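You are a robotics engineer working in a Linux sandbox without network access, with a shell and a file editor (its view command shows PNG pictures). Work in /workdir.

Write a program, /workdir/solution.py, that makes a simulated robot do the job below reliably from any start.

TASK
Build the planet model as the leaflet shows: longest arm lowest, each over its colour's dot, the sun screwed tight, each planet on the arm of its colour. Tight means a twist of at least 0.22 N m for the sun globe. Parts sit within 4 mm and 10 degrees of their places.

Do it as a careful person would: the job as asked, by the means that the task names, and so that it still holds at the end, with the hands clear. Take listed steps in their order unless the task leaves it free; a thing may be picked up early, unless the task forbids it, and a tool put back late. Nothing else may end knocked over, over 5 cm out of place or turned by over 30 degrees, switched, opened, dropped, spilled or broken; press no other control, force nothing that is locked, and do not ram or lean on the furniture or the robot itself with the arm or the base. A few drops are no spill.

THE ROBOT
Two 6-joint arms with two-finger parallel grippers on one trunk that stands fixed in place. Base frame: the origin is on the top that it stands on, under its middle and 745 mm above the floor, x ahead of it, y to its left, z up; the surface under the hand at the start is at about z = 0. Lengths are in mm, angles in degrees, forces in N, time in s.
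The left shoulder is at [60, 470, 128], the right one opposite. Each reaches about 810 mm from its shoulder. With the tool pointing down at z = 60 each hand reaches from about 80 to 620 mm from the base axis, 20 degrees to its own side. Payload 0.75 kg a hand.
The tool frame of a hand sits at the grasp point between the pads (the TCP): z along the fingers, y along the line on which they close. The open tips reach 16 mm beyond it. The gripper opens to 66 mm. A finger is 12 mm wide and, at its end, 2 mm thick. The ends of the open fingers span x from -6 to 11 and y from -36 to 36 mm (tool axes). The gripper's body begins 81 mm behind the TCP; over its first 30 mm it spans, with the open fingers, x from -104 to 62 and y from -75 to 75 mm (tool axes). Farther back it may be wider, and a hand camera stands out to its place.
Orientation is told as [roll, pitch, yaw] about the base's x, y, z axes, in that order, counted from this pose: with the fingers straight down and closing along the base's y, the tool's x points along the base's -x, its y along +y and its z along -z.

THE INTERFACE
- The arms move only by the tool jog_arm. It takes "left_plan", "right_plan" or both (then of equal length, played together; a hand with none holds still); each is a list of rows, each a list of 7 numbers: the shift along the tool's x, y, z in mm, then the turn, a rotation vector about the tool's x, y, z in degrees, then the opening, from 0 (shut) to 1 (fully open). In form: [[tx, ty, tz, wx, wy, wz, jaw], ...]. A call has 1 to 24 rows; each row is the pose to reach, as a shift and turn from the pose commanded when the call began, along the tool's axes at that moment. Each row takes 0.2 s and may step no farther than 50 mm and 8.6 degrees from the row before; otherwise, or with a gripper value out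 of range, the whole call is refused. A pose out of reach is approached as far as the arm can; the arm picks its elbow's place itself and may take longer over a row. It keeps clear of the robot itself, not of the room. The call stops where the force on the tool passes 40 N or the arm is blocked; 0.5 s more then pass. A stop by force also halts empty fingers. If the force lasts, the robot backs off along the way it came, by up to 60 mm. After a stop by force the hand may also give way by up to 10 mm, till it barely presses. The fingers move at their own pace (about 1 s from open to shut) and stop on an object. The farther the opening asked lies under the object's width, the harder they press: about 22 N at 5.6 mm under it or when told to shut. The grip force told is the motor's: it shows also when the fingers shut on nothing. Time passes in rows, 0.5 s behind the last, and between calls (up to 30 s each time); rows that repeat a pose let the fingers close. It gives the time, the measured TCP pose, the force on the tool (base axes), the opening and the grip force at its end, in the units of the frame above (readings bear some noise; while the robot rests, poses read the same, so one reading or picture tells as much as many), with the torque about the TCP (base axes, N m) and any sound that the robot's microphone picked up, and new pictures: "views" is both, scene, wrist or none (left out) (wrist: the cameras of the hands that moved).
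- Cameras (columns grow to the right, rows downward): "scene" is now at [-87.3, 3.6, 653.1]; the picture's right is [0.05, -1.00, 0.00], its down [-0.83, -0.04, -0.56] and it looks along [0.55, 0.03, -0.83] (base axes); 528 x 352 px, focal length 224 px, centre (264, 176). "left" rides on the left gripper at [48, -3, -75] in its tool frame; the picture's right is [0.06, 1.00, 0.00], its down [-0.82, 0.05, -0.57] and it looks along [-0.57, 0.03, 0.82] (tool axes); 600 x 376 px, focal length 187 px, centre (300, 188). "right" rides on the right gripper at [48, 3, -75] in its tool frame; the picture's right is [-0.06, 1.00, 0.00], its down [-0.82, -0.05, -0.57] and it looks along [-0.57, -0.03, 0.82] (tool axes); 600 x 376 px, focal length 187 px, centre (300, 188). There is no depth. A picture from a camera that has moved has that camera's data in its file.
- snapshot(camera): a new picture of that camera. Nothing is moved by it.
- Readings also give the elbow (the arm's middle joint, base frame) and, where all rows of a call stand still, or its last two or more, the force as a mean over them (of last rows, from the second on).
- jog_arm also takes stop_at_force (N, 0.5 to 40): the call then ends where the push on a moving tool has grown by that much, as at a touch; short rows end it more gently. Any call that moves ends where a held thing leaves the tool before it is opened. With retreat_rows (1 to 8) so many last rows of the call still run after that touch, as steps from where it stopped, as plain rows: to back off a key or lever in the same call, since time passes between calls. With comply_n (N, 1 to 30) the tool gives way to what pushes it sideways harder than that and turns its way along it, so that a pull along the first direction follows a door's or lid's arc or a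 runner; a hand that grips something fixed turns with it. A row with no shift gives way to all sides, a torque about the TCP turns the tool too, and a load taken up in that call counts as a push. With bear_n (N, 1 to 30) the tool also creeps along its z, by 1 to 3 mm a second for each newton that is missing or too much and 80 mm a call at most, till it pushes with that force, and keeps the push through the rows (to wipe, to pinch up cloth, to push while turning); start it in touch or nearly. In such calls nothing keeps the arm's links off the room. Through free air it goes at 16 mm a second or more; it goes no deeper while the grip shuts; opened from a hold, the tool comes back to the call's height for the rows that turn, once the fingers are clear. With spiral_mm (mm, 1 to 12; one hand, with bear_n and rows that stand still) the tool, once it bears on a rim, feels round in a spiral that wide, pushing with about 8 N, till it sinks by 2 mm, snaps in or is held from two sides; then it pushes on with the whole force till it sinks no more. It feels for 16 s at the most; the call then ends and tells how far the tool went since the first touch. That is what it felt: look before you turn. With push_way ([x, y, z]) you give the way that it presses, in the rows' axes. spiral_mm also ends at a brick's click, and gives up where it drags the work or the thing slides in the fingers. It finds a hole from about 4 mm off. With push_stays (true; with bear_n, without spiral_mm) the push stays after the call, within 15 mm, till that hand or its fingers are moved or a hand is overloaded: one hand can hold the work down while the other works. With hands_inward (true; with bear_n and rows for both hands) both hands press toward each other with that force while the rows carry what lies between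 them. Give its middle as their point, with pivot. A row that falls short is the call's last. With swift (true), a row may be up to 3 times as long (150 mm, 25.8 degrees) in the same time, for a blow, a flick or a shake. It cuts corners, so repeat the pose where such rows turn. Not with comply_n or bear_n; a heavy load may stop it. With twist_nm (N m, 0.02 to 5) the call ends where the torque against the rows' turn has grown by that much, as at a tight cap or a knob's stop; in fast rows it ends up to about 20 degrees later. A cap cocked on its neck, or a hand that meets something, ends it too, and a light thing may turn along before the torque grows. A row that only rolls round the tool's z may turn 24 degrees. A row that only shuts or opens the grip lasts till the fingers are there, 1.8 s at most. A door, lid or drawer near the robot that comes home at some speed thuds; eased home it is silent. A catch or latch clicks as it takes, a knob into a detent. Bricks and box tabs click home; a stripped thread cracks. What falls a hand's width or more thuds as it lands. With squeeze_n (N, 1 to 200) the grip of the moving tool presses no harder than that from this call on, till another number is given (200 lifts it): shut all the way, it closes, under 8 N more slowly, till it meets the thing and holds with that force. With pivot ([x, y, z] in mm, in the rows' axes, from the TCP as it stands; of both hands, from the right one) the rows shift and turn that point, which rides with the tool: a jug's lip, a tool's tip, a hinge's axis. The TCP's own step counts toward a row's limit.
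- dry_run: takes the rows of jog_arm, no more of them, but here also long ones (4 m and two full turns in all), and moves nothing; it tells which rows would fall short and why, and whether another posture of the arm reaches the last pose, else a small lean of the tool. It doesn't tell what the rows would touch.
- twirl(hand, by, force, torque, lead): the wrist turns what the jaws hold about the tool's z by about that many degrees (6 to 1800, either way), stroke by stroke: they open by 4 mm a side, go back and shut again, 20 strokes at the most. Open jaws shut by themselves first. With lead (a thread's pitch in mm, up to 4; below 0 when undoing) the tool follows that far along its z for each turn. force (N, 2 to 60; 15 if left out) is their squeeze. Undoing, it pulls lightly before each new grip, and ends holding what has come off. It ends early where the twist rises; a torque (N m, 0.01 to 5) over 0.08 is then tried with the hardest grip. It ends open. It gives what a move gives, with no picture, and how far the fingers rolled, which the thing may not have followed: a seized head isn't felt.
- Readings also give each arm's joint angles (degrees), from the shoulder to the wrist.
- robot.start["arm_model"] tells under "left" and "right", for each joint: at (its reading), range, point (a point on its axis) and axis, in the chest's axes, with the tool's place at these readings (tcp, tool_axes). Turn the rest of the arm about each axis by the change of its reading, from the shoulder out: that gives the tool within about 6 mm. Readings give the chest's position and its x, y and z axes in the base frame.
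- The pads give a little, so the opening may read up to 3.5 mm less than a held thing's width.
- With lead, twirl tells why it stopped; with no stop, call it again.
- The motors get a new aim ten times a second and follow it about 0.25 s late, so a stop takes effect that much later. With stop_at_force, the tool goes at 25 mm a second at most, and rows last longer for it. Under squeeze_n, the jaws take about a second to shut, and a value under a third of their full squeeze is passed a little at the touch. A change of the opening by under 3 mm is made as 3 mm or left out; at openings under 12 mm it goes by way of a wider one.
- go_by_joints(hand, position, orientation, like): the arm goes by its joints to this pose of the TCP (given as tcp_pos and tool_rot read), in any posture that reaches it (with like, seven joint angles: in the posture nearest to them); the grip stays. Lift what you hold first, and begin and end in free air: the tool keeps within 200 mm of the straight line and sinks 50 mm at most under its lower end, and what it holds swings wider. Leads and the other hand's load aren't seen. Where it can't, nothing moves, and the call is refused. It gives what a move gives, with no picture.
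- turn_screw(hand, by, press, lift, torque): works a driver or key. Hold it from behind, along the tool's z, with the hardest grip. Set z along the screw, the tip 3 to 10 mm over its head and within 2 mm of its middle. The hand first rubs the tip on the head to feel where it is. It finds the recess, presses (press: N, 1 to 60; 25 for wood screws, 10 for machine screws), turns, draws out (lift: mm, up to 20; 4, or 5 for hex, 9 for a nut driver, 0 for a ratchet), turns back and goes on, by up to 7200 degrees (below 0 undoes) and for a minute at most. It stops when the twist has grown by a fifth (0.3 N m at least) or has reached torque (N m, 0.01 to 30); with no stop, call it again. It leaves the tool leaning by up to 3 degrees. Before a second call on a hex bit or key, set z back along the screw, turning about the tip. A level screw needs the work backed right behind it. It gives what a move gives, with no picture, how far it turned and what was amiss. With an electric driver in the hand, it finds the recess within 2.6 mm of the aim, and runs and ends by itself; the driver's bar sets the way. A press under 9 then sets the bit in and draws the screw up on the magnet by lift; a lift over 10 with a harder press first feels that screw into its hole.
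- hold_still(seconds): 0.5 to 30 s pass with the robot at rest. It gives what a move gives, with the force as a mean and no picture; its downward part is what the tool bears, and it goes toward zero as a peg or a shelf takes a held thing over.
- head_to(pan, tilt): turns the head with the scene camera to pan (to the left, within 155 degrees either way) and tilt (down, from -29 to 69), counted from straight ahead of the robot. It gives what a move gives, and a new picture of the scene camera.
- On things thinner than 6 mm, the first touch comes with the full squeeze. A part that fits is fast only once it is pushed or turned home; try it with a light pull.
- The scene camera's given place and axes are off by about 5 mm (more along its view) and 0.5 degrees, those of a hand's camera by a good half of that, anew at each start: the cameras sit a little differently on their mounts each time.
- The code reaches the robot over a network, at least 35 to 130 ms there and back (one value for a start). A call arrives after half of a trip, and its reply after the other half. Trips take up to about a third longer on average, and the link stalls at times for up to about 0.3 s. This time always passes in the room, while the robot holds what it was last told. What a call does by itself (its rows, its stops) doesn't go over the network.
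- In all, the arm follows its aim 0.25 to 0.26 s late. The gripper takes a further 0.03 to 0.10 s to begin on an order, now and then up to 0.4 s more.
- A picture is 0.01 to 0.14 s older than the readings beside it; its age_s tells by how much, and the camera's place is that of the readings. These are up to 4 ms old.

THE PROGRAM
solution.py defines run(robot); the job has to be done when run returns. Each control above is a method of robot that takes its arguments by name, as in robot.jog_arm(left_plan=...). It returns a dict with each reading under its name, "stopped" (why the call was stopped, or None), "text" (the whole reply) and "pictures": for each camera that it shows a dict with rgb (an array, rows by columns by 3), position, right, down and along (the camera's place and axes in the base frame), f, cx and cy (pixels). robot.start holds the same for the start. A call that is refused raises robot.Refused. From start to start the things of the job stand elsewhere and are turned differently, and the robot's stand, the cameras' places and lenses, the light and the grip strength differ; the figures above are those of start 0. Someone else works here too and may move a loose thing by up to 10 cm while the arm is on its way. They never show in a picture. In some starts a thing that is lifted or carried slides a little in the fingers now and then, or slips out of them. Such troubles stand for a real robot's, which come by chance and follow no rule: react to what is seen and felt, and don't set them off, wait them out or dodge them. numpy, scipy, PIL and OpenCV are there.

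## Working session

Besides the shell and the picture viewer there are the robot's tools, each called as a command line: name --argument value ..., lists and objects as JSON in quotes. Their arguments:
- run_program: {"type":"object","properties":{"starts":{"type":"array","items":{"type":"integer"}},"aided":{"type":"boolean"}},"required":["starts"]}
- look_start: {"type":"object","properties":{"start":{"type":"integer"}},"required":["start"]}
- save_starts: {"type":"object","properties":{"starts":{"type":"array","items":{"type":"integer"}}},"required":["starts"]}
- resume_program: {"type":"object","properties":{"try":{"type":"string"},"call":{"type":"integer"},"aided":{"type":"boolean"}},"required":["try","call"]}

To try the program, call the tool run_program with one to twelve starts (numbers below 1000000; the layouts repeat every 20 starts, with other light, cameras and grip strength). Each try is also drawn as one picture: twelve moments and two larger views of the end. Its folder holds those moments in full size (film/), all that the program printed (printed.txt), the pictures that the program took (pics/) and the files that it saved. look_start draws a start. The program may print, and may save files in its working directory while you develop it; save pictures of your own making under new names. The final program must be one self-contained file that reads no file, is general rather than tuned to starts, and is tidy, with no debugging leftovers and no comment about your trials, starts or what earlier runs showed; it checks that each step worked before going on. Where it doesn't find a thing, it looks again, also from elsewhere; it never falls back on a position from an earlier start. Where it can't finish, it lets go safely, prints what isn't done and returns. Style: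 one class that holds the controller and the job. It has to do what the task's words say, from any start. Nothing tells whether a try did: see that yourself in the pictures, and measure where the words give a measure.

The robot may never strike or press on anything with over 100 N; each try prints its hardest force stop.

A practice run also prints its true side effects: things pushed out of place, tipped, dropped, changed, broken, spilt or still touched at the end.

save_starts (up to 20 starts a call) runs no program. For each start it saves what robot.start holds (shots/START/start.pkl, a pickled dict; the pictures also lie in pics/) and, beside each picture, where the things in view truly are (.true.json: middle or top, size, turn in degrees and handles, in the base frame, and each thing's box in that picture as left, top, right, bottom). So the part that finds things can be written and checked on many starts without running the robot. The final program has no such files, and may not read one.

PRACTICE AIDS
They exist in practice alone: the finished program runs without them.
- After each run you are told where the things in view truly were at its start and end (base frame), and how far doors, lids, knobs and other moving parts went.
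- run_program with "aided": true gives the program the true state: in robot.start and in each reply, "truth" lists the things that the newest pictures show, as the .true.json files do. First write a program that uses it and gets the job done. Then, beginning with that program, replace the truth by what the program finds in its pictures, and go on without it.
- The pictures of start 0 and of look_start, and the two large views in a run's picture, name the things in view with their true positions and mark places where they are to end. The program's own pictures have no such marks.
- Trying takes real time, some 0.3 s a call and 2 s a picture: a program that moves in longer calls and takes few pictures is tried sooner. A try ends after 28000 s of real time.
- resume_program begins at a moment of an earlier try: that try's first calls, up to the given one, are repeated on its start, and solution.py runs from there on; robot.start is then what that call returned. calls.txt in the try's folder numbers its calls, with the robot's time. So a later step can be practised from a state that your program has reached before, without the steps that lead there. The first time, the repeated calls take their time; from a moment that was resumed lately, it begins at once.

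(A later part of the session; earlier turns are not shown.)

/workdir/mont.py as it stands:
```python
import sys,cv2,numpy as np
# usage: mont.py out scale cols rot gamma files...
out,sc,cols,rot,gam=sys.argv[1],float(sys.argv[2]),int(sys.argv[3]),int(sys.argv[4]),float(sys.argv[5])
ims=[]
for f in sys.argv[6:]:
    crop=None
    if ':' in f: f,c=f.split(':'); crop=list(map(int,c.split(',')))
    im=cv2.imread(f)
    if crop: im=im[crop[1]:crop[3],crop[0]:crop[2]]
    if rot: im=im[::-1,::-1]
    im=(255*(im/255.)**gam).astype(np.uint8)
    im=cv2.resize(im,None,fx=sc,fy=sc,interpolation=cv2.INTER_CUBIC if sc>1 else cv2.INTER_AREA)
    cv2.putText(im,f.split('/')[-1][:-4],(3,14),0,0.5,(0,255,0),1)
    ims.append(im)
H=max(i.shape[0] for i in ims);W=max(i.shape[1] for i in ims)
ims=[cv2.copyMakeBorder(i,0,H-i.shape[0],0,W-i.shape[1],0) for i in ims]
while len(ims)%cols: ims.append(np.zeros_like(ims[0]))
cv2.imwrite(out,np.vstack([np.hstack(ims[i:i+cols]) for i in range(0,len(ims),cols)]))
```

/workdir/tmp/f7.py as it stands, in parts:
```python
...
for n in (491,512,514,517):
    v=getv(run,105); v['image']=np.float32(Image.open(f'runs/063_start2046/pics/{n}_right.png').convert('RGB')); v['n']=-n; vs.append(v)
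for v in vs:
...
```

run_program --starts '[2046,3006,3027,3047,3100,3111,3122,3133,3144,3158]'

```text
start 2046: the program ran to its end; ended at 1287 s after 726 calls; force stops 0; side effects: none; picture: runs/070_start2046/film.png
truly, at the start (base frame, mm): planet model base middle [344.0, 36.0, 60.0], turned -82.0 degrees; purple planet arm middle [293.0, 362.0, 55.0], turned -3.0 degrees; neptune globe middle [473.0, -202.0, 27.0], turned -146.0 degrees; teal planet arm middle [291.0, 478.0, 50.0], turned -3.0 degrees; uranus globe middle [236.0, -381.0, 28.0], turned 59.0 degrees; yellow planet arm middle [275.0, 305.0, 44.0], turned -3.0 degrees; saturn globe middle [340.0, -265.0, 33.0], turned 180.0 degrees; orange planet arm middle [272.0, 421.0, 39.0], turned -3.0 degrees; jupiter globe middle [354.0, -139.0, 26.0], turned 12.0 degrees; red planet arm middle [438.0, 413.0, 33.0], turned 177.0 degrees; mars globe middle [284.0, -208.0, 23.0], turned 154.0 degrees; blue planet arm middle [392.0, 232.0, 20.0], turned -163.0 degrees; earth globe middle [323.0, -326.0, 25.0], turned -22.0 degrees; white planet arm middle [454.0, 471.0, 22.0], turned 177.0 degrees; venus globe middle [200.0, -302.0, 25.0], turned -77.0 degrees; grey planet arm middle [455.0, 354.0, 17.0], turned 177.0 degrees
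truly, at the end (base frame, mm): planet model base middle [261.0, -12.0, 60.0], turned 148.0 degrees; purple planet arm middle [198.0, 29.0, 65.0], turned 147.0 degrees; neptune globe middle [473.0, -202.0, 27.0], turned -146.0 degrees; teal planet arm middle [317.0, -47.0, 71.0], turned -32.0 degrees; uranus globe middle [236.0, -381.0, 28.0], turned 59.0 degrees; yellow planet arm middle [258.0, -71.0, 76.0], turned -92.0 degrees; saturn globe middle [340.0, -265.0, 33.0], turned 180.0 degrees; orange planet arm middle [262.0, 39.0, 81.0], turned 88.0 degrees; jupiter globe middle [354.0, -139.0, 26.0], turned 12.0 degrees; red planet arm middle [223.0, -32.0, 87.0], turned -152.0 degrees; mars globe middle [284.0, -208.0, 23.0], turned 154.0 degrees; blue planet arm middle [293.0, 5.0, 92.0], turned 28.0 degrees; earth globe middle [323.0, -326.0, 25.0], turned -22.0 degrees; white planet arm middle [235.0, 4.0, 98.0], turned 148.0 degrees; venus globe middle [200.0, -302.0, 25.0], turned -77.0 degrees; grey planet arm middle [280.0, -25.0, 103.0], turned -33.0 degrees
Gave up on the sun: no grip serves to mount it
Not done: the sun, the grey globe, the white globe, the blue globe, the red globe, the orange globe, the yellow globe, the teal globe, the purple globe

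start 3006: the program ran to its end; ended at 1794 s after 1143 calls; force stops 0; side effects: none; picture: runs/070_start3006/film.png
truly, at the start (base frame, mm): planet model base middle [344.0, 36.0, 60.0], turned -82.0 degrees; purple planet arm middle [293.0, 362.0, 55.0], turned -3.0 degrees; neptune globe middle [473.0, -202.0, 27.0], turned -146.0 degrees; teal planet arm middle [291.0, 478.0, 50.0], turned -3.0 degrees; uranus globe middle [236.0, -381.0, 28.0], turned 59.0 degrees; yellow planet arm middle [275.0, 305.0, 44.0], turned -3.0 degrees; saturn globe middle [340.0, -265.0, 33.0], turned 180.0 degrees; orange planet arm middle [272.0, 421.0, 39.0], turned -3.0 degrees; jupiter globe middle [354.0, -139.0, 26.0], turned 12.0 degrees; red planet arm middle [438.0, 413.0, 33.0], turned 177.0 degrees; mars globe middle [284.0, -208.0, 23.0], turned 154.0 degrees; blue planet arm middle [392.0, 232.0, 20.0], turned -163.0 degrees; earth globe middle [323.0, -326.0, 25.0], turned -22.0 degrees; venus globe middle [200.0, -302.0, 25.0], turned -77.0 degrees; grey planet arm middle [455.0, 354.0, 17.0], turned 177.0 degrees; mercury globe middle [425.0, -202.0, 22.0], turned -55.0 degrees
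truly, at the end (base frame, mm): planet model base middle [260.0, -9.0, 60.0], turned 146.0 degrees; purple planet arm middle [199.0, 33.0, 65.0], turned 145.0 degrees; neptune globe middle [132.0, 80.0, 121.0], turned -59.0 degrees; teal planet arm middle [315.0, -46.0, 71.0], turned -34.0 degrees; uranus globe middle [376.0, -87.0, 121.0], turned 77.0 degrees; yellow planet arm middle [256.0, -68.0, 76.0], turned -94.0 degrees; saturn globe middle [251.0, -133.0, 124.0], turned -131.0 degrees; orange planet arm middle [263.0, 42.0, 82.0], turned 86.0 degrees; jupiter globe middle [267.0, 99.0, 127.0], turned -11.0 degrees; red planet arm middle [221.0, -28.0, 87.0], turned -154.0 degrees; mars globe middle [177.0, -49.0, 116.0], turned -179.0 degrees; blue planet arm middle [292.0, 7.0, 92.0], turned 26.0 degrees; earth globe middle [331.0, 26.0, 118.0], turned -25.0 degrees; white planet arm middle [236.0, 8.0, 98.0], turned 145.0 degrees; venus globe middle [206.0, 28.0, 118.0], turned -69.0 degrees; grey planet arm middle [279.0, -23.0, 103.0], turned -35.0 degrees
The planet model is built.

start 3027: the program ran to its end; ended at 1558 s after 965 calls; force stops 0; side effects: none; picture: runs/070_start3027/film.png
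truly, at the start (base frame, mm): planet model base middle [311.0, -7.0, 60.0], turned 158.0 degrees; purple planet arm middle [285.0, 248.0, 55.0], turned -2.0 degrees; neptune globe middle [403.0, -232.0, 19.0], turned 145.0 degrees; teal planet arm middle [281.0, 364.0, 50.0], turned -2.0 degrees; uranus globe middle [286.0, -271.0, 28.0], turned -104.0 degrees; yellow planet arm middle [267.0, 191.0, 44.0], turned -2.0 degrees; saturn globe middle [340.0, -365.0, 33.0], turned 180.0 degrees; orange planet arm middle [139.0, 260.0, 31.0], turned -93.0 degrees; jupiter globe middle [488.0, -253.0, 34.0], turned 20.0 degrees; red planet arm middle [429.0, 301.0, 33.0], turned 178.0 degrees; mars globe middle [178.0, -441.0, 15.0], turned -29.0 degrees; blue planet arm middle [431.0, 185.0, 28.0], turned 178.0 degrees; earth globe middle [399.0, -324.0, 25.0], turned -83.0 degrees; white planet arm middle [444.0, 359.0, 22.0], turned 178.0 degrees; venus globe middle [265.0, -331.0, 25.0], turned -98.0 degrees; grey planet arm middle [446.0, 243.0, 17.0], turned 178.0 degrees
truly, at the end (base frame, mm): planet model base middle [267.0, -18.0, 60.0], turned 144.0 degrees; purple planet arm middle [207.0, 27.0, 65.0], turned 144.0 degrees; neptune globe middle [142.0, 75.0, 121.0], turned -151.0 degrees; teal planet arm middle [321.0, -57.0, 71.0], turned -36.0 degrees; uranus globe middle [381.0, -99.0, 121.0], turned -108.0 degrees; yellow planet arm middle [261.0, -76.0, 76.0], turned -96.0 degrees; saturn globe middle [254.0, -141.0, 124.0], turned -126.0 degrees; orange planet arm middle [272.0, 33.0, 82.0], turned 84.0 degrees; jupiter globe middle [278.0, 90.0, 127.0], turned 45.0 degrees; red planet arm middle [228.0, -35.0, 87.0], turned -156.0 degrees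; mars globe middle [184.0, -55.0, 116.0], turned -145.0 degrees; blue planet arm middle [300.0, -3.0, 92.0], turned 24.0 degrees; earth globe middle [339.0, 14.0, 118.0], turned -17.0 degrees; white planet arm middle [243.0, -1.0, 98.0], turned 144.0 degrees; venus globe middle [214.0, 20.0, 118.0], turned -96.0 degrees; grey planet arm middle [286.0, -32.0, 103.0], turned -37.0 degrees
The planet model is built.

start 3047: the program ran to its end; ended at 1726 s after 1024 calls; force stops 0; side effects: none; picture: runs/070_start3047/film.png
truly, at the start (base frame, mm): planet model base middle [311.0, -7.0, 60.0], turned 158.0 degrees; purple planet arm middle [285.0, 248.0, 55.0], turned -2.0 degrees; neptune globe middle [403.0, -232.0, 19.0], turned 145.0 degrees; teal planet arm middle [281.0, 364.0, 50.0], turned -2.0 degrees; uranus globe middle [286.0, -271.0, 28.0], turned -104.0 degrees; yellow planet arm middle [267.0, 191.0, 44.0], turned -2.0 degrees; saturn globe middle [340.0, -365.0, 33.0], turned 180.0 degrees; orange planet arm middle [139.0, 260.0, 31.0], turned -93.0 degrees; jupiter globe middle [488.0, -253.0, 34.0], turned 20.0 degrees; red planet arm middle [429.0, 301.0, 33.0], turned 178.0 degrees; mars globe middle [178.0, -441.0, 15.0], turned -29.0 degrees; blue planet arm middle [431.0, 185.0, 28.0], turned 178.0 degrees; earth globe middle [399.0, -324.0, 25.0], turned -83.0 degrees; white planet arm middle [444.0, 359.0, 22.0], turned 178.0 degrees; venus globe middle [265.0, -331.0, 25.0], turned -98.0 degrees; grey planet arm middle [446.0, 243.0, 17.0], turned 178.0 degrees
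truly, at the end (base frame, mm): planet model base middle [272.0, -16.0, 60.0], turned 147.0 degrees; purple planet arm middle [210.0, 27.0, 65.0], turned 145.0 degrees; neptune globe middle [144.0, 73.0, 121.0], turned -149.0 degrees; teal planet arm middle [327.0, -53.0, 71.0], turned -34.0 degrees; uranus globe middle [388.0, -94.0, 121.0], turned -95.0 degrees; yellow planet arm middle [268.0, -75.0, 76.0], turned -94.0 degrees; saturn globe middle [263.0, -139.0, 124.0], turned -111.0 degrees; orange planet arm middle [275.0, 35.0, 82.0], turned 86.0 degrees; jupiter globe middle [279.0, 92.0, 127.0], turned 55.0 degrees; red planet arm middle [233.0, -35.0, 87.0], turned -154.0 degrees; mars globe middle [189.0, -56.0, 116.0], turned -145.0 degrees; blue planet arm middle [304.0, 0.0, 92.0], turned 26.0 degrees; earth globe middle [343.0, 19.0, 118.0], turned -13.0 degrees; white planet arm middle [247.0, 1.0, 98.0], turned 146.0 degrees; venus globe middle [217.0, 21.0, 118.0], turned -81.0 degrees; grey planet arm middle [291.0, -29.0, 103.0], turned -35.0 degrees
The planet model is built.

start 3100: the program ran to its end; ended at 1581 s after 949 calls; force stops 0; side effects: none; picture: runs/070_start3100/film.png
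truly, at the start (base frame, mm): planet model base middle [354.0, 97.0, 60.0], turned -38.0 degrees; purple planet arm middle [302.0, 352.0, 55.0], turned 1.0 degrees; neptune globe middle [364.0, -173.0, 27.0], turned 107.0 degrees; teal planet arm middle [292.0, 468.0, 50.0], turned 1.0 degrees; uranus globe middle [183.0, -440.0, 10.0], turned -36.0 degrees; yellow planet arm middle [286.0, 294.0, 44.0], turned 1.0 degrees; saturn globe middle [340.0, -265.0, 33.0], turned 180.0 degrees; orange planet arm middle [277.0, 410.0, 39.0], turned 1.0 degrees; jupiter globe middle [422.0, -147.0, 34.0], turned 142.0 degrees; red planet arm middle [443.0, 412.0, 33.0], turned -179.0 degrees; mars globe middle [255.0, -298.0, 23.0], turned -67.0 degrees; blue planet arm middle [451.0, 296.0, 28.0], turned -179.0 degrees; earth globe middle [340.0, -345.0, 27.0], turned 180.0 degrees; white planet arm middle [455.0, 470.0, 22.0], turned -179.0 degrees; venus globe middle [191.0, -185.0, 25.0], turned 175.0 degrees; grey planet arm middle [463.0, 354.0, 17.0], turned -179.0 degrees
truly, at the end (base frame, mm): planet model base middle [262.0, -6.0, 60.0], turned 152.0 degrees; purple planet arm middle [196.0, 30.0, 65.0], turned 151.0 degrees; neptune globe middle [125.0, 69.0, 121.0], turned 168.0 degrees; teal planet arm middle [321.0, -37.0, 71.0], turned -28.0 degrees; uranus globe middle [385.0, -70.0, 121.0], turned 15.0 degrees; yellow planet arm middle [263.0, -64.0, 76.0], turned -88.0 degrees; saturn globe middle [265.0, -129.0, 124.0], turned -169.0 degrees; orange planet arm middle [259.0, 45.0, 82.0], turned 93.0 degrees; jupiter globe middle [256.0, 103.0, 127.0], turned 154.0 degrees; red planet arm middle [225.0, -28.0, 87.0], turned -148.0 degrees; mars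 globe middle [184.0, -55.0, 116.0], turned -4.0 degrees; blue planet arm middle [292.0, 14.0, 92.0], turned 32.0 degrees; earth globe middle [328.0, 36.0, 118.0], turned -110.0 degrees; white planet arm middle [236.0, 9.0, 98.0], turned 151.0 degrees; venus globe middle [204.0, 27.0, 118.0], turned 166.0 degrees; grey planet arm middle [282.0, -16.0, 103.0], turned -28.0 degrees
The planet model is built.

start 3111: the program ran to its end; ended at 1672 s after 1008 calls; force stops 0; side effects: none; picture: runs/070_start3111/film.png
truly, at the start (base frame, mm): planet model base middle [360.0, 159.0, 60.0], turned 89.0 degrees; purple planet arm middle [290.0, 411.0, 55.0], turned -6.0 degrees; neptune globe middle [440.0, -215.0, 29.0], turned 180.0 degrees; teal planet arm middle [240.0, 539.0, 50.0], turned 2.0 degrees; uranus globe middle [292.0, -342.0, 20.0], turned -59.0 degrees; yellow planet arm middle [292.0, 357.0, 44.0], turned -1.0 degrees; saturn globe middle [338.0, -116.0, 31.0], turned -99.0 degrees; orange planet arm middle [272.0, 471.0, 39.0], turned -6.0 degrees; jupiter globe middle [421.0, -82.0, 26.0], turned -175.0 degrees; red planet arm middle [438.0, 453.0, 33.0], turned 174.0 degrees; mars globe middle [295.0, -265.0, 23.0], turned -12.0 degrees; blue planet arm middle [431.0, 337.0, 28.0], turned 174.0 degrees; earth globe middle [340.0, -295.0, 27.0], turned 180.0 degrees; white planet arm middle [457.0, 509.0, 22.0], turned 174.0 degrees; venus globe middle [237.0, -178.0, 25.0], turned -108.0 degrees; grey planet arm middle [450.0, 393.0, 17.0], turned 174.0 degrees
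truly, at the end (base frame, mm): planet model base middle [263.0, 16.0, 60.0], turned 148.0 degrees; purple planet arm middle [200.0, 56.0, 65.0], turned 148.0 degrees; neptune globe middle [131.0, 100.0, 121.0], turned -103.0 degrees; teal planet arm middle [320.0, -19.0, 71.0], turned -31.0 degrees; uranus globe middle [382.0, -57.0, 121.0], turned 1.0 degrees; yellow planet arm middle [261.0, -43.0, 76.0], turned -92.0 degrees; saturn globe middle [259.0, -108.0, 124.0], turned -110.0 degrees; orange planet arm middle [264.0, 67.0, 82.0], turned 89.0 degrees; jupiter globe middle [265.0, 124.0, 127.0], turned 142.0 degrees; red planet arm middle [225.0, -4.0, 87.0], turned -152.0 degrees; mars globe middle [182.0, -27.0, 116.0], turned 16.0 degrees; blue planet arm middle [295.0, 33.0, 92.0], turned 28.0 degrees; earth globe middle [332.0, 53.0, 118.0], turned -112.0 degrees; white planet arm middle [238.0, 32.0, 98.0], turned 147.0 degrees; venus globe middle [208.0, 52.0, 118.0], turned -121.0 degrees; grey planet arm middle [282.0, 4.0, 103.0], turned -33.0 degrees
The planet model is built.

start 3122: the program ran to its end; ended at 1528 s after 969 calls; force stops 0; side effects: none; picture: runs/070_start3122/film.png
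truly, at the start (base frame, mm): planet model base middle [311.0, -67.0, 60.0], turned 73.0 degrees; purple planet arm middle [263.0, 249.0, 55.0], turned -4.0 degrees; neptune globe middle [360.0, -309.0, 27.0], turned -7.0 degrees; teal planet arm middle [224.0, 377.0, 50.0], turned -7.0 degrees; uranus globe middle [165.0, -393.0, 20.0], turned 112.0 degrees; yellow planet arm middle [192.0, 200.0, 44.0], turned 172.0 degrees; saturn globe middle [340.0, -365.0, 33.0], turned 180.0 degrees; orange planet arm middle [243.0, 308.0, 39.0], turned -4.0 degrees; jupiter globe middle [440.0, -234.0, 26.0], turned -79.0 degrees; red planet arm middle [341.0, 155.0, 34.0], turned 104.0 degrees; mars globe middle [175.0, -272.0, 7.0], turned 78.0 degrees; blue planet arm middle [436.0, 150.0, 29.0], turned 45.0 degrees; earth globe middle [494.0, -331.0, 17.0], turned -15.0 degrees; white planet arm middle [426.0, 355.0, 22.0], turned 176.0 degrees; venus globe middle [200.0, -318.0, 25.0], turned -64.0 degrees; grey planet arm middle [425.0, 239.0, 17.0], turned 176.0 degrees
truly, at the end (base frame, mm): planet model base middle [265.0, -13.0, 60.0], turned 143.0 degrees; purple planet arm middle [206.0, 32.0, 65.0], turned 142.0 degrees; neptune globe middle [141.0, 82.0, 121.0], turned 99.0 degrees; teal planet arm middle [318.0, -53.0, 71.0], turned -37.0 degrees; uranus globe middle [377.0, -97.0, 121.0], turned 171.0 degrees; yellow planet arm middle [257.0, -72.0, 76.0], turned -97.0 degrees; saturn globe middle [250.0, -136.0, 124.0], turned -155.0 degrees; orange planet arm middle [270.0, 37.0, 82.0], turned 83.0 degrees; jupiter globe middle [277.0, 94.0, 127.0], turned -55.0 degrees; red planet arm middle [225.0, -30.0, 87.0], turned -157.0 degrees; mars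 globe middle [180.0, -50.0, 116.0], turned -33.0 degrees; blue planet arm middle [298.0, 1.0, 92.0], turned 23.0 degrees; earth globe middle [337.0, 18.0, 118.0], turned 58.0 degrees; white planet arm middle [241.0, 5.0, 98.0], turned 142.0 degrees; venus globe middle [213.0, 27.0, 118.0], turned -59.0 degrees; grey planet arm middle [283.0, -28.0, 103.0], turned -38.0 degrees
The planet model is built.

start 3133: the program ran to its end; ended at 1425 s after 891 calls; force stops 0; side effects: none; picture: runs/070_start3133/film.png
truly, at the start (base frame, mm): planet model base middle [245.0, 75.0, 60.0], turned 168.0 degrees; purple planet arm middle [277.0, 345.0, 55.0], turned -3.0 degrees; neptune globe middle [383.0, -236.0, 27.0], turned -149.0 degrees; teal planet arm middle [275.0, 461.0, 50.0], turned -3.0 degrees; uranus globe middle [208.0, -375.0, 28.0], turned 55.0 degrees; yellow planet arm middle [258.0, 287.0, 44.0], turned -3.0 degrees; saturn globe middle [324.0, -132.0, 17.0], turned 170.0 degrees; orange planet arm middle [256.0, 404.0, 39.0], turned -3.0 degrees; jupiter globe middle [471.0, -194.0, 34.0], turned 154.0 degrees; red planet arm middle [422.0, 395.0, 33.0], turned 177.0 degrees; mars globe middle [245.0, -225.0, 23.0], turned 36.0 degrees; blue planet arm middle [414.0, 255.0, 28.0], turned -39.0 degrees; earth globe middle [340.0, -345.0, 27.0], turned 180.0 degrees; white planet arm middle [438.0, 452.0, 22.0], turned 177.0 degrees; venus globe middle [196.0, -184.0, 25.0], turned -159.0 degrees; grey planet arm middle [439.0, 336.0, 17.0], turned 177.0 degrees
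truly, at the end (base frame, mm): planet model base middle [258.0, -8.0, 60.0], turned 148.0 degrees; purple planet arm middle [195.0, 33.0, 65.0], turned 147.0 degrees; neptune globe middle [128.0, 77.0, 121.0], turned -75.0 degrees; teal planet arm middle [315.0, -44.0, 71.0], turned -32.0 degrees; uranus globe middle [376.0, -83.0, 121.0], turned -159.0 degrees; yellow planet arm middle [256.0, -67.0, 76.0], turned -92.0 degrees; saturn globe middle [253.0, -132.0, 124.0], turned 65.0 degrees; orange planet arm middle [260.0, 43.0, 82.0], turned 88.0 degrees; jupiter globe middle [262.0, 100.0, 127.0], turned 180.0 degrees; red planet arm middle [220.0, -28.0, 87.0], turned -152.0 degrees; mars globe middle [177.0, -51.0, 116.0], turned 51.0 degrees; blue planet arm middle [290.0, 8.0, 92.0], turned 28.0 degrees; earth globe middle [328.0, 28.0, 118.0], turned -117.0 degrees; white planet arm middle [233.0, 8.0, 98.0], turned 146.0 degrees; venus globe middle [203.0, 28.0, 118.0], turned -162.0 degrees; grey planet arm middle [278.0, -21.0, 103.0], turned -33.0 degrees
The planet model is built.

start 3144: the program ran to its end; ended at 1492 s after 968 calls; force stops 0; side effects: none; picture: runs/070_start3144/film.png
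truly, at the start (base frame, mm): planet model base middle [260.0, 91.0, 60.0], turned -174.0 degrees; purple planet arm middle [269.0, 368.0, 55.0], turned -11.0 degrees; neptune globe middle [440.0, -265.0, 29.0], turned -180.0 degrees; teal planet arm middle [284.0, 484.0, 50.0], turned -11.0 degrees; uranus globe middle [197.0, -364.0, 28.0], turned 150.0 degrees; yellow planet arm middle [173.0, 321.0, 44.0], turned -179.0 degrees; saturn globe middle [340.0, -265.0, 33.0], turned -180.0 degrees; orange planet arm middle [257.0, 430.0, 39.0], turned -11.0 degrees; jupiter globe middle [384.0, -180.0, 34.0], turned 59.0 degrees; red planet arm middle [420.0, 398.0, 33.0], turned 169.0 degrees; mars globe middle [258.0, -192.0, 23.0], turned 44.0 degrees; blue planet arm middle [387.0, 257.0, 28.0], turned -20.0 degrees; earth globe middle [340.0, -345.0, 27.0], turned -180.0 degrees; white planet arm middle [444.0, 452.0, 22.0], turned 169.0 degrees; venus globe middle [167.0, -183.0, 17.0], turned -103.0 degrees; grey planet arm middle [428.0, 337.0, 17.0], turned 169.0 degrees
truly, at the end (base frame, mm): planet model base middle [253.0, -10.0, 60.0], turned 147.0 degrees; purple planet arm middle [191.0, 32.0, 65.0], turned 146.0 degrees; neptune globe middle [123.0, 78.0, 121.0], turned -93.0 degrees; teal planet arm middle [308.0, -47.0, 71.0], turned -33.0 degrees; uranus globe middle [369.0, -87.0, 121.0], turned -103.0 degrees; yellow planet arm middle [249.0, -69.0, 76.0], turned -93.0 degrees; saturn globe middle [246.0, -133.0, 124.0], turned -133.0 degrees; orange planet arm middle [255.0, 41.0, 82.0], turned 87.0 degrees; jupiter globe middle [258.0, 98.0, 127.0], turned 66.0 degrees; red planet arm middle [214.0, -29.0, 87.0], turned -153.0 degrees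; mars globe middle [171.0, -52.0, 116.0], turned -19.0 degrees; blue planet arm middle [285.0, 6.0, 92.0], turned 27.0 degrees; earth globe middle [323.0, 25.0, 118.0], turned -114.0 degrees; white planet arm middle [228.0, 7.0, 98.0], turned 146.0 degrees; venus globe middle [198.0, 27.0, 118.0], turned -117.0 degrees; grey planet arm middle [272.0, -23.0, 103.0], turned -34.0 degrees
The planet model is built.

start 3158: the program ran to its end; ended at 1528 s after 992 calls; force stops 0; side effects: none; picture: runs/070_start3158/film.png
truly, at the start (base frame, mm): planet model base middle [352.0, 25.0, 60.0], turned -80.0 degrees; purple planet arm middle [275.0, 357.0, 55.0], turned 0.0 degrees; neptune globe middle [440.0, -265.0, 29.0], turned 180.0 degrees; teal planet arm middle [268.0, 473.0, 50.0], turned 0.0 degrees; uranus globe middle [299.0, -198.0, 28.0], turned -115.0 degrees; yellow planet arm middle [259.0, 299.0, 44.0], turned 0.0 degrees; saturn globe middle [340.0, -265.0, 33.0], turned 180.0 degrees; orange planet arm middle [252.0, 415.0, 39.0], turned 0.0 degrees; jupiter globe middle [413.0, -212.0, 34.0], turned -110.0 degrees; red planet arm middle [418.0, 414.0, 33.0], turned 180.0 degrees; mars globe middle [173.0, -324.0, 15.0], turned -74.0 degrees; blue planet arm middle [424.0, 298.0, 28.0], turned 180.0 degrees; earth globe middle [507.0, -225.0, 9.0], turned -135.0 degrees; white planet arm middle [431.0, 472.0, 22.0], turned 180.0 degrees; venus globe middle [277.0, -265.0, 25.0], turned -117.0 degrees; grey planet arm middle [437.0, 356.0, 17.0], turned 180.0 degrees
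truly, at the end (base frame, mm): planet model base middle [263.0, 0.0, 60.0], turned 149.0 degrees; purple planet arm middle [199.0, 40.0, 65.0], turned 148.0 degrees; neptune globe middle [130.0, 82.0, 121.0], turned -93.0 degrees; teal planet arm middle [320.0, -34.0, 71.0], turned -31.0 degrees; uranus globe middle [383.0, -72.0, 121.0], turned -107.0 degrees; yellow planet arm middle [261.0, -59.0, 76.0], turned -91.0 degrees; saturn globe middle [260.0, -124.0, 124.0], turned -131.0 degrees; orange planet arm middle [263.0, 51.0, 82.0], turned 89.0 degrees; jupiter globe middle [263.0, 108.0, 127.0], turned -60.0 degrees; red planet arm middle [225.0, -20.0, 87.0], turned -151.0 degrees; mars globe middle [182.0, -44.0, 116.0], turned 15.0 degrees; blue planet arm middle [294.0, 18.0, 92.0], turned 29.0 degrees; earth globe middle [332.0, 38.0, 118.0], turned -59.0 degrees; white planet arm middle [237.0, 16.0, 98.0], turned 149.0 degrees; venus globe middle [206.0, 35.0, 118.0], turned -108.0 degrees; grey planet arm middle [282.0, -12.0, 103.0], turned -32.0 degrees
The planet model is built.
```

```bash
cd /workdir; P=runs/070_start2046/pics; ls $P/*right.png | awk -F/ '{print $NF}' | awk -F_ '$1>=380' | tr '\n' ' ' | sed 's/_right.png//g'; python mont.py tmp/m.png 0.5 6 0 0.75 $(ls $P/*right.png | tail -42 | head -36)
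```

```text
451 452 456 467 468 476 477 480 488 489 497 498 501 508 509 517 518 520 530 531 539 540 542 552 553 562 563 565 573 574 583 584 586 595 596 604 605 608 618 619 627 628 630 640 641 650 651 653 663 664 672 673 676 683 684 692 693 695 705 706 715 716 718 730 731 739 740 742 751 752 760 761 763 774 775 
```

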